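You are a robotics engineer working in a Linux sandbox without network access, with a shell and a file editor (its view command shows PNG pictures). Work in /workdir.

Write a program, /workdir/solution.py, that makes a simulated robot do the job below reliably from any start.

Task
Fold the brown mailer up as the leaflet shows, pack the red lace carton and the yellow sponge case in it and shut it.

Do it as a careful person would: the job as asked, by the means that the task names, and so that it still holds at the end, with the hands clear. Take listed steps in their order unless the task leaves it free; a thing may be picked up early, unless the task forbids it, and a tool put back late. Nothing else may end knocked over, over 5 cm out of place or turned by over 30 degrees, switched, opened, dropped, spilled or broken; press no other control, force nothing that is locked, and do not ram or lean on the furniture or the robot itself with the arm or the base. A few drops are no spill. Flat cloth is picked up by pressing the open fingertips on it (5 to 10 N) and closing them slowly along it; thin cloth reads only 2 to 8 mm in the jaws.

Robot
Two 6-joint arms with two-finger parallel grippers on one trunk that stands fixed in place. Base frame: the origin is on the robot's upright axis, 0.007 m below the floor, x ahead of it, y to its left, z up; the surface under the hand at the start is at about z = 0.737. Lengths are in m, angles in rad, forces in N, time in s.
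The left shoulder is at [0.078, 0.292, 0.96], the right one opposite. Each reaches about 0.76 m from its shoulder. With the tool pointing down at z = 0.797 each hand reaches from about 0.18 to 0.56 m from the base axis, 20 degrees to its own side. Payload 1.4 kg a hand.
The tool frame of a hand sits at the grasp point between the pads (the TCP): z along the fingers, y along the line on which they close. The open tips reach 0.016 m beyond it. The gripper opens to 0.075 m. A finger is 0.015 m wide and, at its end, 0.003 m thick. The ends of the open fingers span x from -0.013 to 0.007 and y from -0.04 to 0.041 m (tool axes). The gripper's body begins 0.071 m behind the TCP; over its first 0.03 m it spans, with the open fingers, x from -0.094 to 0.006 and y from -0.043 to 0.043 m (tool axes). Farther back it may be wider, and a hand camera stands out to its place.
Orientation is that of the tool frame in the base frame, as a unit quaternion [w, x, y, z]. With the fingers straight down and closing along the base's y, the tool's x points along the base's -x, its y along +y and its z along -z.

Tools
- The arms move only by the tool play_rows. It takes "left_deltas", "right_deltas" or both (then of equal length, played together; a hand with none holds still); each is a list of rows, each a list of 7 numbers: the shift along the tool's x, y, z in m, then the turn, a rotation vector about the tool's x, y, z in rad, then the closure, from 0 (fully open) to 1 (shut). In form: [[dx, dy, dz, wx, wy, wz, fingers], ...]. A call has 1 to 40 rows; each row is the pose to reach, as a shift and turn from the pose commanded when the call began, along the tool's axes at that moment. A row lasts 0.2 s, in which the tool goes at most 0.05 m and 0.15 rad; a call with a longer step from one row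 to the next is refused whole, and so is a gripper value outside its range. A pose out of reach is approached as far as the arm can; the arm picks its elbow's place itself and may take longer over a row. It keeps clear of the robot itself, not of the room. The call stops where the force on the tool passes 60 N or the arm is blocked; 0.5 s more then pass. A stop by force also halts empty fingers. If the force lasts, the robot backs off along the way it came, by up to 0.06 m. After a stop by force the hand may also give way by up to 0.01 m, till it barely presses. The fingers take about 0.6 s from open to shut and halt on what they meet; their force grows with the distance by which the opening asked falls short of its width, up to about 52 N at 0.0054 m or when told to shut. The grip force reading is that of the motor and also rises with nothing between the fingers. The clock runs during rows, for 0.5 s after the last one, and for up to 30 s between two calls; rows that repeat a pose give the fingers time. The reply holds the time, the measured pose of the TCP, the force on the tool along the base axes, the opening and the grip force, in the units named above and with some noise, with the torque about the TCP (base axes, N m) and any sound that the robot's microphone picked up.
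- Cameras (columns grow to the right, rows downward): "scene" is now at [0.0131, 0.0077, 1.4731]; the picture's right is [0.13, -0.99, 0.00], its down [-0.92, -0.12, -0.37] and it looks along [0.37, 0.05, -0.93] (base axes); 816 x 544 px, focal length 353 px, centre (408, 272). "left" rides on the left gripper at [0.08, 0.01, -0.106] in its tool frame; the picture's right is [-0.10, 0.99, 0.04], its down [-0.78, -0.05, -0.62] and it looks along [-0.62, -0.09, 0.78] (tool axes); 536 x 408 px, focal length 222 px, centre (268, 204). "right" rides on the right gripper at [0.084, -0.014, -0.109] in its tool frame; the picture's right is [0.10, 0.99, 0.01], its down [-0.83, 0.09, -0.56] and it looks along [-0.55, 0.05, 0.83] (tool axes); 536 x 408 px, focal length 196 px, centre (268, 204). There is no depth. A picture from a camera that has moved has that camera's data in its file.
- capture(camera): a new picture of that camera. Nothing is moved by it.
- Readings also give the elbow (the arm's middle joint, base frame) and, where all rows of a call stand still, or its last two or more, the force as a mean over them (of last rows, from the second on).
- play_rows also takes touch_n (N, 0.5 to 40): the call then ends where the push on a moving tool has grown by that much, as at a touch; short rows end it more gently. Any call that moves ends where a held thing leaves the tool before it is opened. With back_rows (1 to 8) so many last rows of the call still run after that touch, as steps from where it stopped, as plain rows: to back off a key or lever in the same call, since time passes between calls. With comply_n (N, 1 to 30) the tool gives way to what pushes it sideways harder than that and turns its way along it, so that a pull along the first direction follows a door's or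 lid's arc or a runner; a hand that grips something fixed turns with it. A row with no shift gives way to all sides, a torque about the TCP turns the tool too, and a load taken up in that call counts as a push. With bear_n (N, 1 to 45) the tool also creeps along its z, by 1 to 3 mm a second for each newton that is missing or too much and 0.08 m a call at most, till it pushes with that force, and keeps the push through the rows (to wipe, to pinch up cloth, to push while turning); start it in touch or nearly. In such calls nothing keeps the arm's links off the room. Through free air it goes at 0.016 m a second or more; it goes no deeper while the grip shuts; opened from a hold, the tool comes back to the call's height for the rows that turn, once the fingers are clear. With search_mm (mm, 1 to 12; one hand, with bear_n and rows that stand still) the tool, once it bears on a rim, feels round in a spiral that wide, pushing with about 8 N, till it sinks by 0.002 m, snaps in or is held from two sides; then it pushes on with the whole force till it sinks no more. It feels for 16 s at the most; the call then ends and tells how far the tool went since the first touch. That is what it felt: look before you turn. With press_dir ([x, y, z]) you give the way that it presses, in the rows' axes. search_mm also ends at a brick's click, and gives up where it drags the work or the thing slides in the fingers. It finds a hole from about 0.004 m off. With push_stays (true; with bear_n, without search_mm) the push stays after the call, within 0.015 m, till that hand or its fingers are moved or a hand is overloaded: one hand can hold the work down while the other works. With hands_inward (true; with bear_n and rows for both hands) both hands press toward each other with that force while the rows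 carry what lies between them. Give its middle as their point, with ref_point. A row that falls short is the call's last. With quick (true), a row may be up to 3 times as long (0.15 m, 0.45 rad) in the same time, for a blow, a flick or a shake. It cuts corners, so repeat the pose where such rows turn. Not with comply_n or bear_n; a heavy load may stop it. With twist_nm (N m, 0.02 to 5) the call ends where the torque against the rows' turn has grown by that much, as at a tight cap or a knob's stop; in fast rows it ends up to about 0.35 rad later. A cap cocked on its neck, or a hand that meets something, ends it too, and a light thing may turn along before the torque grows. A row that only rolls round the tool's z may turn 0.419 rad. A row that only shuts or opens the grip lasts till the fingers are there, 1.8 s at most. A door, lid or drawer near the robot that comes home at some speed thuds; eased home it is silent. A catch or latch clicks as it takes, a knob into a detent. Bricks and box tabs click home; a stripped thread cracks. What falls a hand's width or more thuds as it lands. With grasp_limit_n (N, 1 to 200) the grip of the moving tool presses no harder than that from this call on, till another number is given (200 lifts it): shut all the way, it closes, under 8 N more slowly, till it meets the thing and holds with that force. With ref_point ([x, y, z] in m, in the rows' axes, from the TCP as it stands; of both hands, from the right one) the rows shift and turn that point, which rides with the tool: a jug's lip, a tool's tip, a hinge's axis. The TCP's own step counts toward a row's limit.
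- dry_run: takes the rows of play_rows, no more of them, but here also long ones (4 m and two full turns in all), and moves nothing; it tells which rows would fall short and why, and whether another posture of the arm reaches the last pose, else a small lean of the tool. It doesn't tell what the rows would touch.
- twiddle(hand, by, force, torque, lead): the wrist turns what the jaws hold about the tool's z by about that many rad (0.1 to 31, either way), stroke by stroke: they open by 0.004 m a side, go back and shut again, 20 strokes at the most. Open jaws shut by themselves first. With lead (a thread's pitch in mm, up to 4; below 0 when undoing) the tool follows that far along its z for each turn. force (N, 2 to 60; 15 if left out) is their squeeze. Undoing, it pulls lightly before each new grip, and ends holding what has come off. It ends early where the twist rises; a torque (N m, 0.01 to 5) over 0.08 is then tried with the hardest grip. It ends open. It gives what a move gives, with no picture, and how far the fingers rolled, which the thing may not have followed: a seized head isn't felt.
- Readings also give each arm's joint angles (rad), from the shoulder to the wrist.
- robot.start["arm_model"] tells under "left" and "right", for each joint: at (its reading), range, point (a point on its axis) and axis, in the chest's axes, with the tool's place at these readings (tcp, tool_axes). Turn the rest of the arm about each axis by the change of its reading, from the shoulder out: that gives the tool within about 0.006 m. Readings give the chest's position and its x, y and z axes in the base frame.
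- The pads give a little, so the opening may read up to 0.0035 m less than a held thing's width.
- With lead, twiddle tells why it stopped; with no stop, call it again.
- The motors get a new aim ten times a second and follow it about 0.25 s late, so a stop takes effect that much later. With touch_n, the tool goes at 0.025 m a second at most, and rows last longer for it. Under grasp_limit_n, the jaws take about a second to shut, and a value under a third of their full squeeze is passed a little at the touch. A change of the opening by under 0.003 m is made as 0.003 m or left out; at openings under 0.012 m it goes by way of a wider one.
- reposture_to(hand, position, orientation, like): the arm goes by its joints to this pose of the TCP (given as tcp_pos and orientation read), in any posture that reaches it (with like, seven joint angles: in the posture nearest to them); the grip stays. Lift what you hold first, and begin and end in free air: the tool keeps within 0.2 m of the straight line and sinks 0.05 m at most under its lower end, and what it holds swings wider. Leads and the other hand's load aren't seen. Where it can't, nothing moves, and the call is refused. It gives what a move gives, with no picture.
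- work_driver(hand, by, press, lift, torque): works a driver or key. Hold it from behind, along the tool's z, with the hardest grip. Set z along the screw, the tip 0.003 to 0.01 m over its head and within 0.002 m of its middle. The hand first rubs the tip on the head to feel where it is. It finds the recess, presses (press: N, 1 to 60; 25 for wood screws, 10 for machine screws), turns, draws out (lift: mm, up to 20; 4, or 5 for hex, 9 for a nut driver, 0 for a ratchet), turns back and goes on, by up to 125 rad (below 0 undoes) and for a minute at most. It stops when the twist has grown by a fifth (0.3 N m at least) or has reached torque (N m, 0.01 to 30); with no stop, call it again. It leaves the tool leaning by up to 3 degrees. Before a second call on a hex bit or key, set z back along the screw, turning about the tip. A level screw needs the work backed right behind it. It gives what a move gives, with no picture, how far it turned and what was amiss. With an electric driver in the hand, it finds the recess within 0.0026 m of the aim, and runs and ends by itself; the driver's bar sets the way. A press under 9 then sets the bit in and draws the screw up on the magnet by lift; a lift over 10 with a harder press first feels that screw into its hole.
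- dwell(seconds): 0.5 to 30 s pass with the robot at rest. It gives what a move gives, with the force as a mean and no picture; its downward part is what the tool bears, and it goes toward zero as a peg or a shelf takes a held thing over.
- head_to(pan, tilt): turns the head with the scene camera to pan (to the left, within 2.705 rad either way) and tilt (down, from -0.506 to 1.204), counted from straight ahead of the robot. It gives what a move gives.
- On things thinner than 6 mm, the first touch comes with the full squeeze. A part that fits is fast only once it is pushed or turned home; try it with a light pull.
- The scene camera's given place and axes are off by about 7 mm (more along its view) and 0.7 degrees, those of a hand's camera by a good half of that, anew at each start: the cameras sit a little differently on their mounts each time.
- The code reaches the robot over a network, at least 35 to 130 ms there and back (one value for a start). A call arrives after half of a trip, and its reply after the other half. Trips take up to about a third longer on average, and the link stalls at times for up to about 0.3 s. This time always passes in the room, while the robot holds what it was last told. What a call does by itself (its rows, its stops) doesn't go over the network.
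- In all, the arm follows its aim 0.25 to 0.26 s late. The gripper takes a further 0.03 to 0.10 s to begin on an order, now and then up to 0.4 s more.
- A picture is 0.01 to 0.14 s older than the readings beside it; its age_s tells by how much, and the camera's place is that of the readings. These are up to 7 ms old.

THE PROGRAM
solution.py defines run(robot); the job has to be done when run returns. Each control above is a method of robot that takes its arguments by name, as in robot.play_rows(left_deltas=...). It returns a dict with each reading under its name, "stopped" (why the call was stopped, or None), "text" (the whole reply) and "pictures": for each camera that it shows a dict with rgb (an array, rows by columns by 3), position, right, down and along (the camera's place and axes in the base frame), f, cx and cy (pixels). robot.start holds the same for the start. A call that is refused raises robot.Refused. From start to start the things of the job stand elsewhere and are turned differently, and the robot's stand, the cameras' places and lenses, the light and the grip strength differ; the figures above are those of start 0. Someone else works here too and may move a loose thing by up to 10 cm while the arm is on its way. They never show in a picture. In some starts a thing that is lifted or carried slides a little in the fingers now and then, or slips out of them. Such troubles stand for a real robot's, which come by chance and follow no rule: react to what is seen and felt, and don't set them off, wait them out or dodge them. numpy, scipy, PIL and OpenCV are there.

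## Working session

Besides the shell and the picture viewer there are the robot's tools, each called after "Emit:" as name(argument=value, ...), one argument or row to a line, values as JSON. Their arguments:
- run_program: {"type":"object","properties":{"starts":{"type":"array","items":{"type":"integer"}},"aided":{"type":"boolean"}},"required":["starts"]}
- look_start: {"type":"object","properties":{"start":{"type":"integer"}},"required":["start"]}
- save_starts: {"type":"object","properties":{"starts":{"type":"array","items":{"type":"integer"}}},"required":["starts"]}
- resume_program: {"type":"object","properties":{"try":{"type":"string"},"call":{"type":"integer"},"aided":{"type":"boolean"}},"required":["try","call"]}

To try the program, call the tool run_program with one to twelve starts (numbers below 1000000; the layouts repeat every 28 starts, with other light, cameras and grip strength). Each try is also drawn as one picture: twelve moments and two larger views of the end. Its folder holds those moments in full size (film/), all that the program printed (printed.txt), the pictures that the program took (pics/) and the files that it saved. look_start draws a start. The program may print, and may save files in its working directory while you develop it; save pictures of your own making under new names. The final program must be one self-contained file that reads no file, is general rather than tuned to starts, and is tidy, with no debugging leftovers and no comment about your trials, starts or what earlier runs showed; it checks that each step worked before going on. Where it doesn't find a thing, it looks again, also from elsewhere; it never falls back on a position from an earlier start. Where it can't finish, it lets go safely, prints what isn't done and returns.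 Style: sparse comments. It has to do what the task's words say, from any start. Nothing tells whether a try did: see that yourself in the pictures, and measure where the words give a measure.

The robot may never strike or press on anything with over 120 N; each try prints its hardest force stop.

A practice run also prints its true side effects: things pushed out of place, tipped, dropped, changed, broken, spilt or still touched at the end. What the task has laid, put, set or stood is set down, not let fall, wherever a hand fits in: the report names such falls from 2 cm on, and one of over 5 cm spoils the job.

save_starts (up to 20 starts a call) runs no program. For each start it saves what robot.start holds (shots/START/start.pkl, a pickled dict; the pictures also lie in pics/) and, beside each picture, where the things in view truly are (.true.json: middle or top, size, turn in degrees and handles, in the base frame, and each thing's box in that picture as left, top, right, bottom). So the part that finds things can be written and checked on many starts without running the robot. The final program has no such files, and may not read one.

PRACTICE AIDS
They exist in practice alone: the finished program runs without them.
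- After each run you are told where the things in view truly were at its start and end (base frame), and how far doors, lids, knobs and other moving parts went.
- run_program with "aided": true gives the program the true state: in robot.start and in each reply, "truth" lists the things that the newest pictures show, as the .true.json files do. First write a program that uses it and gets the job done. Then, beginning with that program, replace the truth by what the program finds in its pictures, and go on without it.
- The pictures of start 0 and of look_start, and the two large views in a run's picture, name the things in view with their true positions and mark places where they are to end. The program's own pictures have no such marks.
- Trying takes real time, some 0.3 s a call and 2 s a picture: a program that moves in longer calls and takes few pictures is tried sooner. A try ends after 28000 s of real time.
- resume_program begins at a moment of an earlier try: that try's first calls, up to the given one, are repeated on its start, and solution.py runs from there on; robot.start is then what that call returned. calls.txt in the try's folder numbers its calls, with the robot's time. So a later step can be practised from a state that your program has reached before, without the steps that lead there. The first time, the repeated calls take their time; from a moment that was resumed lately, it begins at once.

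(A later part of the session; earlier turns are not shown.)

Emit:
run_program(
  starts=[4,8,5,24,23],
  aided=true,
)

```text
start 4: the program ran to its end; ended at 361 s after 168 calls; force stops 0; side effects: mailer left side is still touched; mailer left inner is still touched; picture: runs/062_start4/film.png
truly, at the start (base frame, m): brown mailer middle [0.458, -0.063, 0.737], turned -123.0 degrees; red lace carton middle [0.506, 0.242, 0.744], turned 134.0 degrees; brown mailer inside top [0.461, -0.065, 0.738], turned -123.0 degrees; yellow sponge case middle [0.483, -0.385, 0.744], turned 100.0 degrees; brown mailer right inner wall middle [0.344, -0.239, 0.737], turned to 0.0 degrees (shut 90.0, open 0.0); brown mailer right wall top middle [0.362, -0.21, 0.737], turned to 0.0 degrees (shut 90.0, open 0.0); brown mailer right outer wall middle [0.381, -0.18, 0.737], turned to 0.0 degrees (shut 90.0, open 0.0); brown mailer right back ear middle [0.465, -0.229, 0.737], turned to 0.0 degrees (shut 90.0, open 0.0)
truly, at the end (base frame, m): brown mailer middle [0.422, -0.06, 0.737], turned -104.0 degrees; red lace carton middle [0.506, 0.242, 0.744], turned 134.0 degrees; brown mailer inside top [0.426, -0.061, 0.738], turned -104.0 degrees; yellow sponge case middle [0.483, -0.385, 0.744], turned 100.0 degrees; brown mailer left inner wall middle [0.447, 0.039, 0.769], turned to 89.4 degrees (shut 90.0, open 0.0); brown mailer left outer wall middle [0.448, 0.045, 0.769], turned to 89.8 degrees (shut 90.0, open 0.0); brown mailer left wall top middle [0.447, 0.042, 0.8], turned to 91.1 degrees (shut 90.0, open 0.0); brown mailer right front ear middle [0.359, -0.157, 0.767], turned to 80.8 degrees (shut 90.0, open 0.0); brown mailer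 left back ear middle [0.483, 0.033, 0.767], turned to 89.6 degrees (shut 90.0, open 0.0); brown mailer right back ear middle [0.431, -0.173, 0.767], turned to 84.3 degrees (shut 90.0, open 0.0); brown mailer right outer wall middle [0.388, -0.196, 0.737], turned to 0.0 degrees (shut 90.0, open 0.0); brown mailer right wall top middle [0.379, -0.229, 0.737], turned to 0.6 degrees (shut 90.0, open 0.0); brown mailer right inner wall middle [0.371, -0.263, 0.738], turned to 0.8 degrees (shut 90.0, open 0.0); brown mailer left lid wing middle [0.516, 0.041, 0.867], turned to 0.4 degrees (shut 90.0, open 0.0); brown mailer right lid wing middle [0.457, -0.193, 0.867], turned to 0.0 degrees (shut 90.0, open 0.0); brown mailer front wall middle [0.357, -0.044, 0.768], turned to 90.0 degrees (shut 90.0, open 0.0)
truly, parts that move: brown mailer right inner wall turns from 90 (shut) to 0 (open) degrees: 0 at the start, 0 to 3 on the way, 0.8 at the end; brown mailer right wall top turns from 90 (shut) to 0 (open) degrees: 0 at the start, 0 to 3.4 on the way, 0.6 at the end; brown mailer right outer wall turns from 90 (shut) to 0 (open) degrees: 0 at the start, 0 to 7.1 on the way, 0 at the end; brown mailer right back ear turns from 90 (shut) to 0 (open) degrees: 0 at the start, 0 to 145.4 on the way, 84.3 at the end; brown mailer right front ear turns from 90 (shut) to 0 (open) degrees: -0 at the start, -12.9 to 148.3 on the way, 80.8 at the end; brown mailer right lid wing turns from 90 (shut) to 0 (open) degrees: 0 at the start, 0 to 0 on the way, 0 at the end; brown mailer left front ear turns from 90 (shut) to 0 (open) degrees: -0 at the start, -12.9 to 148.5 on the way, 89.6 at the end; brown mailer back wall turns from 90 (shut) to 0 (open) degrees: -0 at the start,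 -0.3 to 90.6 on the way, 90.3 at the end

start 8: the program ran to its end; ended at 569 s after 282 calls; force stops 0; side effects: none; picture: runs/062_start8/film.png
truly, at the start (base frame, m): brown mailer middle [0.315, -0.047, 0.725], turned -94.0 degrees; red lace carton middle [0.389, 0.291, 0.733], turned -83.0 degrees; brown mailer inside top [0.319, -0.047, 0.727], turned -94.0 degrees; yellow sponge case middle [0.299, -0.406, 0.733], turned 11.0 degrees; brown mailer left outer wall middle [0.326, 0.093, 0.725], turned to 0.0 degrees (shut 90.0, open 0.0); brown mailer left wall top middle [0.329, 0.128, 0.725], turned to 0.0 degrees (shut 90.0, open 0.0); brown mailer left inner wall middle [0.331, 0.162, 0.725], turned to 0.0 degrees (shut 90.0, open 0.0); brown mailer left front ear middle [0.229, 0.095, 0.725], turned to -0.0 degrees (shut 90.0, open 0.0); brown mailer left back ear middle [0.422, 0.081, 0.725], turned to 0.0 degrees (shut 90.0, open 0.0); brown mailer right outer wall middle [0.305, -0.186, 0.725], turned to 0.0 degrees (shut 90.0, open 0.0); brown mailer right wall top middle [0.302, -0.221, 0.725], turned to 0.0 degrees (shut 90.0, open 0.0); brown mailer front wall middle [0.218, -0.039, 0.725], turned to 0.0 degrees (shut 90.0, open 0.0); brown mailer right front ear middle [0.209, -0.174, 0.725], turned to -0.0 degrees (shut 90.0, open 0.0); brown mailer back wall middle [0.413, -0.054, 0.725], turned to -0.0 degrees (shut 90.0, open 0.0); brown mailer right inner wall middle [0.3, -0.255, 0.725], turned to 0.0 degrees (shut 90.0, open 0.0); brown mailer right back ear middle [0.402, -0.188, 0.725], turned to 0.0 degrees (shut 90.0, open 0.0)
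truly, at the end (base frame, m): brown mailer middle [0.352, 0.102, 0.725], turned -87.0 degrees; red lace carton middle [0.359, 0.135, 0.736], turned 2.0 degrees; yellow sponge case middle [0.371, 0.028, 0.736], turned 2.0 degrees; brown mailer tuck flap middle [0.297, 0.099, 0.863], turned to 67.0 degrees (shut 90.0, open 0.0); brown mailer lid middle [0.371, 0.103, 0.832], turned to 49.2 degrees (shut 90.0, open 0.0); brown mailer left lid wing middle [0.349, 0.2, 0.815], turned to 87.9 degrees (shut 90.0, open 0.0); brown mailer left wall top middle [0.346, 0.207, 0.789], turned to 90.2 degrees (shut 90.0, open 0.0); brown mailer front wall middle [0.284, 0.099, 0.757], turned to 88.8 degrees (shut 90.0, open 0.0); brown mailer right lid wing middle [0.359, 0.004, 0.815], turned to 87.9 degrees (shut 90.0, open 0.0); brown mailer left inner wall middle [0.347, 0.203, 0.757], turned to 89.2 degrees (shut 90.0, open 0.0); brown mailer left outer wall middle [0.346, 0.21, 0.757], turned to 89.6 degrees (shut 90.0, open 0.0); brown mailer right wall top middle [0.357, -0.003, 0.788], turned to 90.8 degrees (shut 90.0, open 0.0); brown mailer right inner wall middle [0.357, 0.001, 0.757], turned to 88.5 degrees (shut 90.0, open 0.0); brown mailer right outer wall middle [0.357, -0.006, 0.757], turned to 89.6 degrees (shut 90.0, open 0.0); red t-shirt middle [0.642, -0.443, 0.756], its own corners (two of the hem, then the upper outer ends) [[0.563, -0.441, 0.725], [0.635, -0.439, 0.725], [0.682, -0.546, 0.725], [0.595, -0.362, 0.725]], the middle of its top edge [0.723, -0.474, 0.729], 20% lying open
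truly, parts that move: brown mailer left outer wall turns from 90 (shut) to 0 (open) degrees: 0 at the start, -0.1 to 90.4 on the way, 89.6 at the end; brown mailer left wall top turns from 90 (shut) to 0 (open) degrees: 0 at the start, 0 to 92.2 on the way, 90.2 at the end; brown mailer left inner wall turns from 90 (shut) to 0 (open) degrees: 0 at the start, 0 to 115.3 on the way, 89.2 at the end; brown mailer left front ear turns from 90 (shut) to 0 (open) degrees: -0 at the start, -29.3 to 148.2 on the way, 89.6 at the end; brown mailer left back ear turns from 90 (shut) to 0 (open) degrees: 0 at the start, 0 to 150.5 on the way, 89.6 at the end; brown mailer right outer wall turns from 90 (shut) to 0 (open) degrees: 0 at the start, 0 to 90.4 on the way, 89.6 at the end; brown mailer right wall top turns from 90 (shut) to 0 (open) degrees: 0 at the start, 0 to 99.2 on the way, 90.8 at the end; brown mailer front wall turns from 90 (shut) to 0 (open) degrees: 0 at the start, 0 to 147.4 on the way, 88.8 at the end

start 5: the program ran to its end; ended at 363 s after 166 calls; force stops 1, the hardest at 66 N; side effects: mailer right back ear is still touched; mailer left side is still touched; mailer left inner is still touched; mailer right front ear is still touched; picture: runs/062_start5/film.png
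truly, at the start (base frame, m): brown mailer middle [0.338, -0.094, 0.727], turned -143.0 degrees; red lace carton middle [0.392, 0.267, 0.734], turned 66.0 degrees; brown mailer inside top [0.34, -0.097, 0.728], turned -143.0 degrees; yellow sponge case middle [0.331, -0.421, 0.734], turned 40.0 degrees; brown mailer right back ear middle [0.288, -0.252, 0.727], turned to 0.0 degrees (shut 90.0, open 0.0); brown mailer front wall middle [0.279, -0.016, 0.727], turned to 0.0 degrees (shut 90.0, open 0.0); brown mailer right lid wing middle [0.36, -0.323, 0.727], turned to 0.0 degrees (shut 90.0, open 0.0); brown mailer right outer wall middle [0.226, -0.178, 0.727], turned to 0.0 degrees (shut 90.0, open 0.0); brown mailer right wall top middle [0.198, -0.199, 0.727], turned to 0.0 degrees (shut 90.0, open 0.0); brown mailer back wall middle [0.397, -0.172, 0.727], turned to -0.0 degrees (shut 90.0, open 0.0); brown mailer left front ear middle [0.387, 0.065, 0.727], turned to -0.0 degrees (shut 90.0, open 0.0); brown mailer right inner wall middle [0.171, -0.22, 0.727], turned to 0.0 degrees (shut 90.0, open 0.0); brown mailer lid middle [0.455, -0.249, 0.727], turned to 0.0 degrees (shut 90.0, open 0.0); brown mailer right front ear middle [0.172, -0.098, 0.727], turned to -0.0 degrees (shut 90.0, open 0.0); brown mailer left outer wall middle [0.449, -0.009, 0.727], turned to 0.0 degrees (shut 90.0, open 0.0); brown mailer left wall top middle [0.477, 0.012, 0.727], turned to 0.0 degrees (shut 90.0, open 0.0)
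truly, at the end (base frame, m): brown mailer middle [0.378, -0.065, 0.727], turned -89.0 degrees; red lace carton middle [0.392, 0.267, 0.734], turned 66.0 degrees; brown mailer inside top [0.382, -0.065, 0.729], turned -89.0 degrees; yellow sponge case middle [0.331, -0.421, 0.734], turned 40.0 degrees; brown mailer left inner wall middle [0.376, 0.037, 0.76], turned to 96.9 degrees (shut 90.0, open 0.0); brown mailer left outer wall middle [0.376, 0.043, 0.759], turned to 90.1 degrees (shut 90.0, open 0.0); brown mailer left wall top middle [0.376, 0.04, 0.79], turned to 83.6 degrees (shut 90.0, open 0.0); brown mailer right back ear middle [0.415, -0.17, 0.757], turned to 89.3 degrees (shut 90.0, open 0.0); brown mailer left back ear middle [0.413, 0.04, 0.757], turned to 89.7 degrees (shut 90.0, open 0.0); brown mailer right outer wall middle [0.379, -0.205, 0.729], turned to 3.4 degrees (shut 90.0, open 0.0); brown mailer right front ear middle [0.343, -0.171, 0.757], turned to 88.2 degrees (shut 90.0, open 0.0); brown mailer right wall top middle [0.379, -0.239, 0.732], turned to 20.8 degrees (shut 90.0, open 0.0); brown mailer right inner wall middle [0.38, -0.271, 0.746], turned to -0.3 degrees (shut 90.0, open 0.0); brown mailer back wall middle [0.444, -0.064, 0.759], turned to 89.8 degrees (shut 90.0, open 0.0); brown mailer left lid wing middle [0.443, 0.056, 0.857], turned to 0.4 degrees (shut 90.0, open 0.0); brown mailer right lid wing middle [0.446, -0.185, 0.857], turned to 0.0 degrees (shut 90.0, open 0.0)
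truly, parts that move: brown mailer right back ear turns from 90 (shut) to 0 (open) degrees: 0 at the start, 0 to 152.6 on the way, 89.3 at the end; brown mailer front wall turns from 90 (shut) to 0 (open) degrees: 0 at the start, 0 to 146.9 on the way, 91.3 at the end; brown mailer right lid wing turns from 90 (shut) to 0 (open) degrees: 0 at the start, 0 to 0 on the way, 0 at the end; brown mailer right outer wall turns from 90 (shut) to 0 (open) degrees: 0 at the start, 0 to 8.1 on the way, 3.4 at the end; brown mailer right wall top turns from 90 (shut) to 0 (open) degrees: 0 at the start, 0 to 20.8 on the way, 20.8 at the end; brown mailer back wall turns from 90 (shut) to 0 (open) degrees: -0 at the start, -0.1 to 89.8 on the way, 89.8 at the end; brown mailer left front ear turns from 90 (shut) to 0 (open) degrees: -0 at the start, -27.9 to 148.1 on the way, 89.6 at the end; brown mailer right inner wall turns from 90 (shut) to 0 (open) degrees: 0 at the start, -0.3 to 3.6 on the way, -0.3 at the end

start 24: the program ran to its end; ended at 557 s after 279 calls; force stops 0; side effects: none; picture: runs/062_start24/film.png
truly, at the start (base frame, m): brown mailer middle [0.313, 0.054, 0.723], turned -63.0 degrees; red lace carton middle [0.358, 0.349, 0.731], turned -138.0 degrees; brown mailer inside top [0.317, 0.056, 0.725], turned -63.0 degrees; yellow sponge case middle [0.409, -0.373, 0.731], turned 83.0 degrees; brown mailer left back ear middle [0.338, 0.219, 0.723], turned to 0.0 degrees (shut 90.0, open 0.0); brown mailer left outer wall middle [0.25, 0.179, 0.723], turned to 0.0 degrees (shut 90.0, open 0.0); brown mailer back wall middle [0.401, 0.099, 0.723], turned to -0.0 degrees (shut 90.0, open 0.0); brown mailer left lid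 wing middle [0.433, 0.251, 0.723], turned to 0.0 degrees (shut 90.0, open 0.0); brown mailer left wall top middle [0.234, 0.21, 0.723], turned to 0.0 degrees (shut 90.0, open 0.0); brown mailer left inner wall middle [0.218, 0.241, 0.723], turned to 0.0 degrees (shut 90.0, open 0.0); brown mailer lid middle [0.487, 0.143, 0.723], turned to 0.0 degrees (shut 90.0, open 0.0); brown mailer left front ear middle [0.166, 0.13, 0.723], turned to -0.0 degrees (shut 90.0, open 0.0); brown mailer front wall middle [0.226, 0.01, 0.723], turned to 0.0 degrees (shut 90.0, open 0.0); brown mailer tuck flap middle [0.569, 0.185, 0.723], turned to -0.0 degrees (shut 90.0, open 0.0); brown mailer right back ear middle [0.461, -0.021, 0.723], turned to 0.0 degrees (shut 90.0, open 0.0); brown mailer right lid wing middle [0.543, 0.037, 0.723], turned to 0.0 degrees (shut 90.0, open 0.0)
truly, at the end (base frame, m): brown mailer middle [0.389, 0.142, 0.723], turned -96.0 degrees; red lace carton middle [0.399, 0.145, 0.734], turned 174.0 degrees; yellow sponge case middle [0.398, 0.066, 0.734], turned -6.0 degrees; brown mailer tuck flap middle [0.334, 0.148, 0.86], turned to 66.6 degrees (shut 90.0, open 0.0); brown mailer lid middle [0.408, 0.14, 0.829], turned to 49.3 degrees (shut 90.0, open 0.0); brown mailer left lid wing middle [0.401, 0.239, 0.813], turned to 87.9 degrees (shut 90.0, open 0.0); brown mailer front wall middle [0.322, 0.149, 0.754], turned to 89.0 degrees (shut 90.0, open 0.0); brown mailer right lid wing middle [0.381, 0.044, 0.813], turned to 87.9 degrees (shut 90.0, open 0.0); brown mailer left inner wall middle [0.4, 0.243, 0.755], turned to 89.2 degrees (shut 90.0, open 0.0); brown mailer right wall top middle [0.378, 0.037, 0.786], turned to 89.7 degrees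 (shut 90.0, open 0.0); brown mailer right outer wall middle [0.377, 0.034, 0.755], turned to 89.6 degrees (shut 90.0, open 0.0); lace holder middle [0.654, 0.388, 0.729], turned -88.0 degrees
truly, parts that move: brown mailer left back ear turns from 90 (shut) to 0 (open) degrees: 0 at the start, 0 to 147.4 on the way, 89.6 at the end; brown mailer left outer wall turns from 90 (shut) to 0 (open) degrees: 0 at the start, 0 to 90.4 on the way, 89.6 at the end; brown mailer back wall turns from 90 (shut) to 0 (open) degrees: -0 at the start, -0.3 to 91.2 on the way, 89.1 at the end; brown mailer left lid wing turns from 90 (shut) to 0 (open) degrees: 0 at the start, 0 to 148.7 on the way, 87.9 at the end; brown mailer left wall top turns from 90 (shut) to 0 (open) degrees: 0 at the start, 0 to 99 on the way, 90.2 at the end; brown mailer left inner wall turns from 90 (shut) to 0 (open) degrees: 0 at the start, 0 to 111.4 on the way, 89.2 at the end; brown mailer lid turns from 90 (shut) to 0 (open) degrees: 0 at the start, -18.2 to 83 on the way, 49.3 at the end; brown mailer left front ear turns from 90 (shut) to 0 (open) degrees: -0 at the start, -41.8 to 148.4 on the way, 89.6 at the end

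start 23: the program ran to its end; ended at 246 s after 112 calls; force stops 0; side effects: none; picture: runs/062_start23/film.png
truly, at the start (base frame, m): brown mailer middle [0.442, -0.106, 0.741], turned -64.0 degrees; red lace carton middle [0.484, 0.329, 0.748], turned 135.0 degrees; brown mailer inside top [0.445, -0.104, 0.742], turned -64.0 degrees; yellow sponge case middle [0.439, -0.432, 0.748], turned -118.0 degrees; brown mailer left inner wall middle [0.35, 0.082, 0.741], turned to 0.0 degrees (shut 90.0, open 0.0); brown mailer front wall middle [0.354, -0.149, 0.741], turned to 0.0 degrees (shut 90.0, open 0.0); brown mailer left wall top middle [0.365, 0.051, 0.741], turned to 0.0 degrees (shut 90.0, open 0.0); brown mailer left outer wall middle [0.381, 0.02, 0.741], turned to 0.0 degrees (shut 90.0, open 0.0); brown mailer right front ear middle [0.414, -0.27, 0.741], turned to -0.0 degrees (shut 90.0, open 0.0); brown mailer left front ear middle [0.296, -0.027, 0.741], turned to -0.0 degrees (shut 90.0, open 0.0); brown mailer right outer wall middle [0.503, -0.232, 0.741], turned to 0.0 degrees (shut 90.0, open 0.0); brown mailer left back ear middle [0.47, 0.057, 0.741], turned to 0.0 degrees (shut 90.0, open 0.0); brown mailer right wall top middle [0.518, -0.263, 0.741], turned to 0.0 degrees (shut 90.0, open 0.0); brown mailer right inner wall middle [0.533, -0.294, 0.741], turned to 0.0 degrees (shut 90.0, open 0.0); brown mailer back wall middle [0.53, -0.063, 0.741], turned to -0.0 degrees (shut 90.0, open 0.0); brown mailer right back ear middle [0.588, -0.185, 0.741], turned to 0.0 degrees (shut 90.0, open 0.0)
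truly, at the end (base frame, m): brown mailer middle [0.437, -0.006, 0.741], turned -102.0 degrees; red lace carton middle [0.484, 0.329, 0.748], turned 135.0 degrees; brown mailer inside top [0.44, -0.007, 0.742], turned -102.0 degrees; yellow sponge case middle [0.439, -0.432, 0.748], turned -118.0 degrees; brown mailer right inner wall middle [0.393, -0.211, 0.741], turned to 0.0 degrees (shut 90.0, open 0.0); brown mailer right wall top middle [0.4, -0.177, 0.741], turned to 0.0 degrees (shut 90.0, open 0.0); brown mailer left front ear middle [0.372, 0.145, 0.75], turned to 1.0 degrees (shut 90.0, open 0.0); brown mailer right outer wall middle [0.407, -0.143, 0.741], turned to -0.0 degrees (shut 90.0, open 0.0); brown mailer left inner wall middle [0.48, 0.198, 0.741], turned to -0.0 degrees (shut 90.0, open 0.0); brown mailer right back ear middle [0.485, -0.125, 0.783], turned to 87.1 degrees (shut 90.0, open 0.0); brown mailer left wall top middle [0.473, 0.165, 0.741], turned to -0.0 degrees (shut 90.0, open 0.0); brown mailer left outer wall middle [0.466, 0.131, 0.741], turned to 0.0 degrees (shut 90.0, open 0.0); brown mailer right front ear middle [0.315, -0.118, 0.749], turned to -0.1 degrees (shut 90.0, open 0.0); brown mailer right lid wing middle [0.577, -0.16, 0.82], turned to 0.4 degrees (shut 90.0, open 0.0); brown mailer left back ear middle [0.529, 0.083, 0.783], turned to 87.2 degrees (shut 90.0, open 0.0); brown mailer front wall middle [0.342, 0.014, 0.75], turned to 17.0 degrees (shut 90.0, open 0.0)
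truly, parts that move: brown mailer left inner wall turns from 90 (shut) to 0 (open) degrees: 0 at the start, 0 to 0 on the way, -0 at the end; brown mailer front wall turns from 90 (shut) to 0 (open) degrees: 0 at the start, -0.1 to 51.9 on the way, 17 at the end; brown mailer left wall top turns from 90 (shut) to 0 (open) degrees: 0 at the start, 0 to 0 on the way, -0 at the end; brown mailer left outer wall turns from 90 (shut) to 0 (open) degrees: 0 at the start, 0 to 1.6 on the way, 0 at the end; brown mailer right front ear turns from 90 (shut) to 0 (open) degrees: -0 at the start, -0.1 to 0.9 on the way, -0.1 at the end; brown mailer left front ear turns from 90 (shut) to 0 (open) degrees: -0 at the start, -0 to 1.4 on the way, 1 at the end; brown mailer right outer wall turns from 90 (shut) to 0 (open) degrees: 0 at the start, 0 to 0.6 on the way, -0 at the end; brown mailer left back ear turns from 90 (shut) to 0 (open) degrees: 0 at the start, 0 to 150.9 on the way, 87.2 at the end
```

```bash
cd /workdir && dev/sum; grep -c LEAN runs/062*/log.txt
```

```text
##### 062_start4 ['== 10 lock the other side wall after call 139'] goal [425. -75. 735.4 -95. ] goal [425. -45. 734.9 -95. ]  MOVED 0.9301907420158386 [16 4 0 -6]
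#163 t352 | R [114,10,2] e[-25,41,33] F[7,-6,45] w4 BOX[0.424,-0.058,0.737] -103.0 0 
#164 t354 | R [114,11,2] e[-23,39,30] F[6,-6,38] w4 
#165 t355 | R [114,10,2] e[-25,41,32] F[6,-4,42] w4 
#166 t357 | R [109,11,2] e[-30,41,32] F[2,-6,41] w13 Rbe=86
#167 t358 | R [105,11,5] e[-29,34,27] F[-4,3,23] w15 Rfe=86
#168 t361 | l [-105,6,22] e[4,13,9] F[0,-1,10] w8 | R [105,5,23] e[0,-3,-2] F[0,-2,0] w21 BOX[0.422,-0.06,0.737] -104.0 0 front=90 Rfe=81 Rbe=84
   second_side > latched <run_path>.Failed: the right side's tabs did not click
##### 062_start5 ['== 10 lock the other side wall after call 143'] goal [353. -60. 724.7 -90. ] goal [385. -60. 724.3 -90. ]
#161 t355 | R [110,11,8] e[-12,35,25] F[5,-7,34] w3 
#162 t357 | R [107,11,8] e[-16,37,27] F[1,-5,31] w12 
#163 t359 | R [111,12,8] e[-14,41,30] F[6,-12,40] w3 
#164 t360 | R [111,12,7] e[-14,42,31] F[5,-11,47] w3 
#165 t362 | R [111,12,8] e[-13,39,28] F[2,-8,30] w3 
#166 t363 | l [-105,7,24] e[6,12,8] F[-1,-1,2] w8 | R [103,23,16] e[-23,58,44] F[0,-3,8] w12 BOX[0.378,-0.065,0.727] -89.0 0  stopped in row 5 (right hand): the force on the tool passed its limit at 66 N (the readings are from after the stop); the commanded pose is now the measured one
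   second_side > roll_side > click_tabs > go > go_both > move > play <run_path>.Failed: a move fell short: stopped in row 5 (right hand): the force on the tool passed its limit at 66 N (the readings are from after the stop); the commanded pose is now the measured one
##### 062_start8 ['== 16 tuck the lid in after call 262'] goal [353. -45. 723.3 -90. ] goal [385. -45. 723.4 -90. ]  MOVED 0.43844008445739746 [-36 120 0 3]
#280 t569 | R [159,-82,169] e[-1,-2,-1] F[0,4,1] w40 
  TRUE [0.352, 0.102, 0.725] -87.0 tilt 0 front=89 back=89 lid=49 tuck=67 Lwing=88 Louter=90 Ltop=90 Linner=89 Rwing=88 Router=90 Rtop=91 Rinner=88
  MOVED 0.43844008445739746 [-36 120   0   3]
  seen 43 scene 239 of 366 [358.9  97.5 723.1 -87.9] front=88 back=89 lid=89 tuck=90 Lfe=90 Lbe=90 Lwing=82 Louter=87 Ltop=85 Linner=90 Rfe=88 Rbe=88 Rwing=90 Router=91 Rtop=86 Rinner=90
  TRUE [0.352, 0.102, 0.725] -87.0 tilt 0 front=89 lid=49 tuck=67 Lwing=88 Louter=90 Ltop=90 Linner=89 Rwing=88 Router=90 Rtop=91 Rinner=88
  seen 44 left 154 of 178 [358.7 100.1 723.1 -87.5] front=89 back=90 lid=48 tuck=67 Lfe=90 Lbe=90 Lwing=82 Louter=87 Ltop=85 Linner=90 Rfe=88 Rbe=88 Rwing=90 Router=91 Rtop=86 Rinner=90
   tuck_in <run_path>.Failed: the lid does not stay shut
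##### 062_start23 ['== 7 raise the front wall after call 101'] goal [417. 0. 737. -90.]  MOVED 0.9318251013755798 [ 8 -20 0 3]  MOVED 0.924277663230896 [ 4 -16 0 3] goal [417. 0. 736.3 -90. ]  MOVED 0.9414491653442383 [ 0 -12 0 3]  MOVED 0.8974841833114624 [ 24 -4 0 -15]
#109 t240 | L [-60,-108,91] e[0,-1,1] F[-2,-1,-1] w0 front=17
#110 t243 | L [-215,1,109] e[0,1,-1] F[-1,-5,-1] w0 
#111 t246 | R [215,-21,110] e[1,0,0] F[-1,2,-1] w0 BOX[0.437,-0.006,0.741] -102.0 0 
  TRUE [0.437, -0.006, 0.741] -102.0 tilt 0 front=17 Lfe=1 Lbe=87 Rbe=87
  MOVED 0.8974841833114624 [ 24  -4   0 -15]
  seen 28 scene 271 of 355 [ 442.8  -13.2  736.4 -102.2] front=15 back=41 lid=-3 tuck=-3 Lbe=87 Lwing=-2 Louter=-2 Ltop=2 Rfe=-2 Rbe=88 Router=-1 Rtop=2 Rinner=1
   fold_front <run_path>.Failed: the front wall does not stand
##### 062_start24 ['== 16 tuck the lid in after call 259'] goal [345. 0. 726.5 -90. ] goal [385. 0. 726.5 -90. ]  MOVED 0.4812081456184387 [-16 120 0 -3]
#277 t557 | R [159,-80,170] e[-1,0,0] F[-2,3,0] w39 
  TRUE [0.389, 0.142, 0.723] -96.0 tilt 0 front=89 back=89 lid=49 tuck=67 Lwing=88 Louter=90 Ltop=90 Linner=89 Rwing=88 Router=90 Rtop=90
  MOVED 0.4812081456184387 [-16 120   0  -3]
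  seen 43 scene 284 of 417 [392.4 136.8 726.3 -97. ] front=89 back=91 lid=88 tuck=86 Lfe=83 Lbe=82 Lwing=85 Louter=90 Ltop=88 Linner=90 Rfe=85 Rbe=85 Rwing=88 Router=89 Rtop=88 Rinner=90
  TRUE [0.389, 0.142, 0.723] -96.0 tilt 0 front=89 lid=49 tuck=67 Lwing=88 Linner=89 Rwing=88 Router=90 Rtop=90
  seen 44 left 141 of 179 [391.9 137.1 726.4 -96.1] front=89 back=91 lid=47 tuck=68 Lfe=83 Lbe=82 Lwing=85 Louter=90 Ltop=88 Linner=90 Rfe=85 Rbe=85 Rwing=87 Router=89 Rtop=88 Rinner=90
   tuck_in <run_path>.Failed: the lid does not stay shut
runs/062_start23/log.txt:6
runs/062_start24/log.txt:0
runs/062_start4/log.txt:0
runs/062_start5/log.txt:0
runs/062_start8/log.txt:0
```

```bash
cd /workdir && wc -l src/*.py && cat src/a_geom.py src/d_motion.py
```

```text
  168 src/a_geom.py
   97 src/b_model.py
  290 src/c_world.py
  104 src/d_motion.py
  159 src/e_job.py
  236 src/f_fold.py
   67 src/g_pack.py
  125 src/h_close.py
   24 src/i_run.py
  106 src/z_dev.py
 1376 total
"""Folds the mailer, packs the carton and the case in it and shuts it.

Lengths are in mm; poses are 4x4 matrices. The box frame has its origin on the
table under the middle of the mailer's floor, X to the right, Y toward the lid.
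"""
import re

import cv2
import numpy as np
from scipy.ndimage import map_coordinates
from scipy.optimize import least_squares
from scipy.spatial.transform import Rotation

HANDS = ("left", "right")
SIDE = {"left": -1, "right": 1}
OTHER = {"left": "right", "right": "left"}
MAX_OPENING = 75.0
ITEMS = {"carton": (46, 110, 18), "case": (48, 96, 18)}


class Failed(Exception):
    pass


def sind(a):
    return np.sin(np.radians(a))


def cosd(a):
    return np.cos(np.radians(a))


def unit(v):
    return v / np.maximum(np.linalg.norm(v, axis=-1, keepdims=True), 1e-9)


def rot(v):
    return cv2.Rodrigues(np.array(v, float))[0]


def rotvec(R):
    return Rotation.from_matrix(R).as_rotvec()


def pose(p=(0, 0, 0), R=np.eye(3)):
    T = np.eye(4)
    T[:3, :3], T[:3, 3] = R, p
    return T


def inv(T):
    return pose(-T[:3, 3] @ T[:3, :3], T[:3, :3].T)


def apply(T, points):
    return np.asarray(points, float) @ T[:3, :3].T + T[:3, 3]


def planar(x, y, z, yaw):
    return pose((x, y, z), rot([0, 0, np.radians(yaw)]))


def nudged(T, twist):
    """T shifted and turned about its own origin, along the outer axes."""
    return pose(T[:3, 3] + twist[:3], rot(twist[3:]) @ T[:3, :3])


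def between(A, B):
    return np.r_[B[:3, 3] - A[:3, 3], rotvec(B[:3, :3] @ A[:3, :3].T)]


# ---------------------------------------------------------------- the arms

WRIST_TO_TCP = np.array([44.0, 0, 166.2])
TIP = pose((0, 0, 16.0))
PALM = (6, 0, -82)
JOINT_STIFFNESS = 1000 * np.array([270, 400, 400, 25, 18, 14])
JOINT_RANGE = np.array([[-2.583, 3.019], [-1.536, 2.059], [0.45, 3.054],
                        [-1.536, 1.536], [0.035, 3.107], [-2.059, 2.059]])


def joints_for(hand, T):
    """Joint angles for a TCP pose, with the arm stretched where it is too far."""
    s, R = SIDE[hand], T[:3, :3]
    w = T[:3, 3] - R @ WRIST_TO_TCP - [60, -300 * s, 960]
    azimuth = np.arctan2(w[1], w[0])
    A = rot([0, 0, -azimuth]) @ R
    swing, pitch = -np.arcsin(A[1, 2]), np.arctan2(A[0, 2], A[2, 2]) % (2 * np.pi)
    B = rot([-swing, 0, 0]) @ rot([0, -pitch, 0]) @ A
    r = np.hypot(w[0], w[1]) - 20 - 74.1 * np.sin(pitch)
    z = w[2] - 74.1 * np.cos(pitch)
    upper, fore = 264.0, np.hypot(60, 245)
    c = (r * r + z * z - upper ** 2 - fore ** 2) / (2 * upper * fore)
    bend = np.arccos(np.clip(c, -1, 1))
    shoulder = np.arctan2(r, z) - np.arctan2(fore * np.sin(bend), upper + fore * np.cos(bend))
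    elbow = bend + np.arctan2(60, 245)
    return np.array([s * azimuth, shoulder, elbow, pitch - shoulder - elbow,
                     np.pi / 2 + s * swing, s * np.arctan2(B[1, 0], B[0, 0])])


def joint_margin(q):
    return min((q - JOINT_RANGE[:, 0]).min(), (JOINT_RANGE[:, 1] - q).min())


def chain(hand, q):
    """The TCP pose, and a point on and the direction of each joint's axis."""
    s = SIDE[hand]
    R = rot([0, 0, s * q[0]])
    points = [np.array([60, -300.0 * s, 960])]
    axes = [np.array([0, 0, 1.0 * s])] + [R[:, 1]] * 3
    points.append(points[0] + 20 * R[:, 0])
    for angle, link in zip(q[1:4], ([0, 0, 264], [-60, 0, 245], [0, 0, 74.1])):
        R = R @ rot([0, angle, 0])
        points.append(points[-1] + R @ link)
    axes.append(s * R[:, 0])
    R = R @ rot([s * (q[4] - np.pi / 2), 0, 0]) @ rot([0, 0, s * q[5]])
    axes.append(s * R[:, 2])
    return pose(points[-1] + R @ WRIST_TO_TCP, R), np.array(points + points[-1:]), np.array(axes)


def within_reach(hand, T):
    """The TCP pose itself or, near a joint's limit, one that leans a little about the fingertips."""
    q = joints_for(hand, T)
    if joint_margin(q) > 0.04:
        return T
    bounds = JOINT_RANGE.T + [[0.04], [-0.04]]
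    fit = least_squares(lambda q: between(chain(hand, q)[0] @ TIP, T @ TIP) * [1, 1, 1, 20, 20, 20],
                        np.clip(q, *bounds), bounds=bounds)
    print('  LEAN', hand, q, np.degrees(np.linalg.norm(fit.fun) / 20).round()) if np.linalg.norm(fit.fun) > 1 else 0  # DEV
    if np.linalg.norm(fit.fun) > 6:
        raise Failed(f"a pose is out of the {hand} arm's reach")
    return chain(hand, fit.x)[0]


def error_basis(hand, q):
    """Columns: what one standard deviation of each flaw of the arm does to the TCP."""
    T, points, axes = chain(hand, q)
    tcp, along = T[:3, 3], T[:3, 2]

    def turns(a, p):
        return np.hstack([np.cross(a, tcp - p), a])

    def shifts(a):
        return np.hstack([a, 0 * a])

    centres = np.array([points[0], points[1:3].mean(0), points[2:4].mean(0), points[4],
                        points[4] + 10 * along, points[4] + 80 * along])
    weights = np.outer([0, 1.3, 0.85, 0.46, 0.35, 0.75], [0, 0, -9.81e-3])
    load = np.array([np.cross(centres[j:] - points[j], weights[j:]).sum(0) @ axes[j]
                     for j in range(6)])
    J = turns(axes, points)
    travel = q - [0.5, 0.6, 1.6, 0.8, 1.57, 0]
    return np.vstack([J * np.c_[[0.01, 0.01, 0.012, 0.03, 0.025, 0.03]],
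                      (J * np.c_[load * [0, 0.0005, 0.002, 0.01, 0.03, 0]])[1:5],
                      J * np.c_[0.004 * travel],
                      0.01 * turns(np.eye(3)[:2], points[0]),
                      5 * shifts(np.eye(3)),
                      1.5 * shifts(unit(np.diff(points[1:5], axis=0)))]).T


ARM_FLAWS = 24


def give(hand, tip, force, contact=(0, 0, 0)):
    """The twist by which a command has to lie beyond the fingertips for the hand to push with a force."""
    _, points, axes = chain(hand, joints_for(hand, within_reach(hand, tip @ inv(TIP))))
    torques = np.cross(axes, apply(tip, contact) - points) @ force
    return torques / JOINT_STIFFNESS @ np.hstack([np.cross(axes, tip[:3, 3] - points), axes])


# ---------------------------------------------------------------- moving

UPRIGHT = np.array([[0, -1, 0], [-1, 0, 0], [0, 0, -1.0]])
AHEAD = planar(0, 0, 0, -90)


def aim(spin=0, to_x=0, to_y=0):
    """Fingers down and camera at the front, spun about Z, then pointed toward X and Y (degrees)."""
    return rot(np.radians([to_y, -to_x, 0])) @ rot([0, 0, np.radians(spin)]) @ UPRIGHT


def sided(hand, T):
    return T if hand == "right" else np.diag([-1, 1, 1, 1]) @ T @ np.diag([1, -1, 1, 1])


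def lean(degrees):
    """Leans a hand outward, about Y."""
    return rot([0, np.radians(degrees), 0])


def polar(radius, angle, behind=0):
    """A point in the XZ plane, that far behind a panel that stands at the angle."""
    return np.array([radius * cosd(angle) + behind * sind(angle), 0, radius * sind(angle) - behind * cosd(angle)])


def touching(point, normal, R):
    """Where the shut fingertips have to be to touch a face at a point."""
    x, y, _ = R.T
    return point + 3.5 * x + (7.5 * abs(x @ normal) + 3 * abs(y @ normal)) * normal


def tcp_reading(reply, hand):
    w, x, y, z = reply[hand + "_orientation"]
    return pose(1000 * np.array(reply[hand + "_tcp_pos"]), Rotation.from_quat([x, y, z, w]).as_matrix())


class Arms:
    """Moves the true fingertips along waypoints: (position, orientation, opening)."""

    def __init__(self, robot, world):
        self.robot, self.world, self.reply = robot, world, robot.start
        self.command = {h: tcp_reading(robot.start, h) for h in HANDS}
        self.opening = {h: min(1000 * robot.start[h + "_width"], MAX_OPENING) for h in HANDS}
        self.heard = ""

    def target(self, hand):
        return self.world.true_tcp(hand, self.command[hand]) @ TIP

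    def tip(self, hand):
        return self.world.true_tcp(hand, tcp_reading(self.reply, hand)) @ TIP

    def width(self, hand):
        return 1000 * self.reply[hand + "_width"]

    def force(self, hand):
        return np.array(self.reply.get(hand + "_mean force", self.reply[hand + "_contact_force"]))

    def move(self, frame, paths, speed=150, settle=0, **options):
        """Both hands pass their n-th waypoints together; speed is in mm/s."""
        tracks = {h: [(self.target(h), self.opening[h])] for h in paths}
        for i in range(max(map(len, paths.values()))):
            legs, count = {}, 1
            for h, path in paths.items():
                p, R, opening = path[min(i, len(path) - 1)]
                T, was = tracks[h][-1]
                twist = between(T, frame @ pose(p, R))
                legs[h] = T, twist, was, opening
                count = max(count, np.linalg.norm(twist[:3]) / (0.2 * speed),
                            np.linalg.norm(twist[3:]) / 0.13, abs(opening - was) / 25)
            count = int(np.ceil(count - 0.02))
            for h, (T, twist, was, opening) in legs.items():
                tracks[h] += [(nudged(T, twist * k / count), was + (opening - was) * k / count)
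                              for k in range(1, count + 1)]
        rows = {h: [(self.world.command_for(h, T @ inv(TIP)), opening)
                    for T, opening in track[1:] + track[-1:] * settle] for h, track in tracks.items()}
        while any(rows.values()):
            rows = self.play(rows, options)

    def play(self, rows, options):
        """Plays as many rows as fit in a call and gives back those that are left."""
        deltas = {}
        for h, track in rows.items():
            steps = [(inv(self.command[h]) @ T, opening) for T, opening in track[:40]]
            deltas[h + "_deltas"] = [np.r_[D[:3, 3] / 1000, rotvec(D[:3, :3]),
                                           np.clip(1 - opening / MAX_OPENING, 0, 1)].tolist()
                                     for D, opening in steps]
        self.reply = self.robot.play_rows(**deltas, **options)
        for h, track in rows.items():
            self.command[h], self.opening[h] = track[:40][-1]
        dev_played(self, rows)  # DEV
        self.heard += "".join(re.findall(r"heard:.*", self.reply["text"]))
        stop = self.reply["stopped"]
        if not stop and "out of reach" not in self.reply["text"]:
            return {h: track[40:] for h, track in rows.items()}
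        count = max(map(len, rows.values()))
        rows = {h: rows.get(h) or [(self.command[h], self.opening[h])] * count for h in HANDS}
        self.command = {h: tcp_reading(self.reply, h) for h in HANDS}
        if "left the tool" not in str(stop):
            raise Failed("a move fell short: " + str(stop or "out of reach"))
        done = min(int(re.search(r"row (\d+)", stop)[1]), count) - 1
        return {h: [(nudged(self.command[h], between(self.command[h], track[done][0]) / 2), track[done][1])]
                + track[done:] for h, track in rows.items()}
```

```bash
cd /workdir && cat src/e_job.py
```

```text
# ---------------------------------------------------------------- the job

REST = (215, -10, 110), aim(0, 0, 15), 0
HIGH = (190, 20, 205), aim(90, -50), 0
SIDE_VIEW = (160, -80, 170), aim(90, -25), 40
PACKING_SLANT = 30
TILT = panel_pose("right outer", {"right outer": -7})


def ear_distance(hand, box):
    return np.linalg.norm(apply(box, (170 * SIDE[hand], 90, 0))[:2] - (60, -300 * SIDE[hand]))


def ear_slant(hand, box):
    """How far a hand has to point ahead to work on its back ear."""
    return np.interp(ear_distance(hand, box), (200, 380, 430, 520), (-20, 11, 14, 30))


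def best_grasp(hand, place, box):
    """The slant and fingertip pose with which an arm best reaches an item, clear of the stand and the mailer."""
    def merit(option):
        slant, T = option
        margin = min(joint_margin(joints_for(hand, pose((0, 0, z)) @ T @ inv(TIP))) for z in (0, 85))
        bulk = apply(T, [(84, 0, -125), (-70, 0, -100)])
        room = bulk[:, 0].min() - 205
        if abs((inv(box) @ T)[0, 3]) > 110:
            room = min(room, abs(apply(inv(box), bulk)[:, 0]).min() - 175)
        spin = (SIDE[hand] * np.degrees(np.arctan2(T[0, 1], -T[1, 1])) + 300) % 360 - 120
        return min(margin, room / 150 + 0.15, 0.15) - abs(spin - 45) / 5000 - abs(slant - PACKING_SLANT) / 600

    return max(((slant, place @ planar(0, 0, 8, turn) @ pose(R=aim(0, 0, slant)))
                for turn in (0, 180) for slant in (PACKING_SLANT, 45, 10, -10, -30)), key=merit)


class Job:
    def __init__(self, robot):
        self.robot = robot
        self.world = World(robot.start)
        self.arms = Arms(robot, self.world)

    @property
    def near(self):
        """The hand on whose side the mailer lies."""
        return "left" if apply(self.world.box, (0, 100, 0))[1] > 0 else "right"

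    def view(self, camera):
        reply = self.robot.capture(camera=camera)
        dev_truth(reply)  # DEV
        DEV['log'].append(['pic', DEV['call'], camera, reply, self.world.x.copy(), self.world.P.copy()])  # DEV
        return View(camera, reply["pictures"][camera])

    def look(self, camera):
        count = self.world.observe(self.view(camera))
        DEV['log'][-1] += [self.world.x.copy(), self.world.P.copy()]  # DEV
        return count

    def go(self, hands, path, speed=150, settle=0, **options):
        self.go_both({h: path for h in ([hands] if hands in HANDS else hands)}, speed, settle, **options)

    def go_both(self, paths, speed=150, settle=0, **options):
        """Waypoints are written for the right hand and may end in a force to push with."""
        box, tracks = self.world.box, {}
        for hand, path in paths.items():
            for p, R, opening, *push in path:
                T = box @ sided(hand, pose(p, R))
                if push:
                    force = box[:3, :3] @ (push[0] * np.array([SIDE[hand], 1, 1]))
                    T = nudged(T, give(hand, T, force, *push[1:]))
                tracks.setdefault(hand, []).append((T[:3, 3], T[:3, :3], opening))
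        self.arms.move(np.eye(4), tracks, speed, settle, **options)

    def tip(self, hand):
        return sided(hand, inv(self.world.box) @ self.arms.tip(hand))

    def target(self, hand):
        return sided(hand, inv(self.world.box) @ self.arms.target(hand))

    def lag(self, hand):
        return self.target(hand)[:3, 3] - self.tip(hand)[:3, 3]

    def park(self, *hands):
        self.arms.move(AHEAD, {h: [((SIDE[h] * 400, 300, 930), aim(), 0)] for h in hands}, 220)

    def insist(self, goals, tries=1, speed=40):
        """Moves on to waypoints, making up for the lag that the readings show."""
        for _ in range(tries):
            self.go_both({h: [(p + np.clip(self.lag(h), -30, 30), R, opening)]
                          for h, (p, R, opening) in goals.items()}, speed)
            if all(np.linalg.norm(self.tip(h)[:3, 3] - goals[h][0]) < 2 for h in goals):
                return True
        return False

    def straight(self, hand, p, R):
        """The waypoint that stays where it would be if the mailer lay straight."""
        turn = rot([0, 0, SIDE[hand] * np.radians(-90 - self.world.x[self.world.PLACE][3])])
        return turn @ p, turn @ R

    def leave(self, *hands):
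        tips = {h: self.tip(h) for h in hands}
        self.go_both({h: [((*T[:2, 3], max(T[2, 3], 100)), T[:3, :3], self.arms.opening[h]),
                          (*self.straight(h, *REST[:2]), 0)] for h, T in tips.items()})

    def survey(self, expected=None, others=(), camera="scene"):
        """Finds the mailer again; folds that were worked on are as expected or like one of the others."""
        world, view = self.world, self.view(camera)
        for name, angle in (expected or {}).items():
            world.expect(name, angle, 6)
        world.loosen(5, 2)
        if camera == "scene":
            fit, change = world.search(view, 120, 30)
            if fit > 0.2 and (abs(change) > [8, 8, 1, 4]).any():
                print('  MOVED', fit, change)  # DEV
                world.x[world.PLACE] += change
        if others:
            for name, angle in world.likeliest(view, [expected] + [{**expected, **f} for f in others]).items():
                world.expect(name, angle, 6)
        count = world.observe(view)
        DEV['log'][-1] += [self.world.x.copy(), self.world.P.copy()]  # DEV
        if count < 25:
            raise Failed("the mailer is not seen where it should be")
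        return world.folds

    def measure(self, crease, expected, camera="scene", top=110):
        angles = sorted(range(0, top + 1, 10), key=lambda a: abs(a - expected))
        return self.survey({crease: expected}, [{crease: a} for a in angles], camera)[crease]

    def find_blank(self):
        world = self.world
        self.park(*HANDS)
        for pan, tilt in ((None, None), (0, 1.1), (0.5, 1.1), (-0.5, 1.1)):
            if tilt:
                self.robot.head_to(pan=pan, tilt=tilt)
            view = self.view("scene")
            fit, change = world.search(view, 240, 72)
            if fit > 0.55:
                world.learn_hues(view, change)
                world.reset(world.PLACE, world.x[world.PLACE] + change, [30, 30, 8, 5])
                if world.observe(view) > 120:
                    return
        raise Failed("the flat mailer is not in view")

    def calibrate(self):
        """Pictures of the blank from several postures tell where the hands truly are."""
        world = self.world
        frame = planar(*world.x[world.PLACE][:3], -90)
        stations = [(130, -30, 170, 0, 0, 10), (150, 0, 70, 0, 0, 0), (130, 0, 70, -75, -25, 0),
                    (130, 130, 80, 0, 0, 35), (150, 20, 90, 45, -35, 0)]
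        for dx, dy, dz, spin, to_x, to_y in stations:
            self.arms.move(frame, {h: [((s * dx, dy, dz), aim(s * spin, s * to_x, to_y), 0)]
                                   for h, s in SIDE.items()}, 200, settle=2)
            for h in HANDS:
                view = self.view(h)
                if h not in world.hues:
                    world.learn_hues(view, world.search(view, 60, 9)[1])
                world.observe(view)
        self.leave(*HANDS)
        self.lead = min(HANDS, key=lambda h: ear_distance(h, world.box))
```

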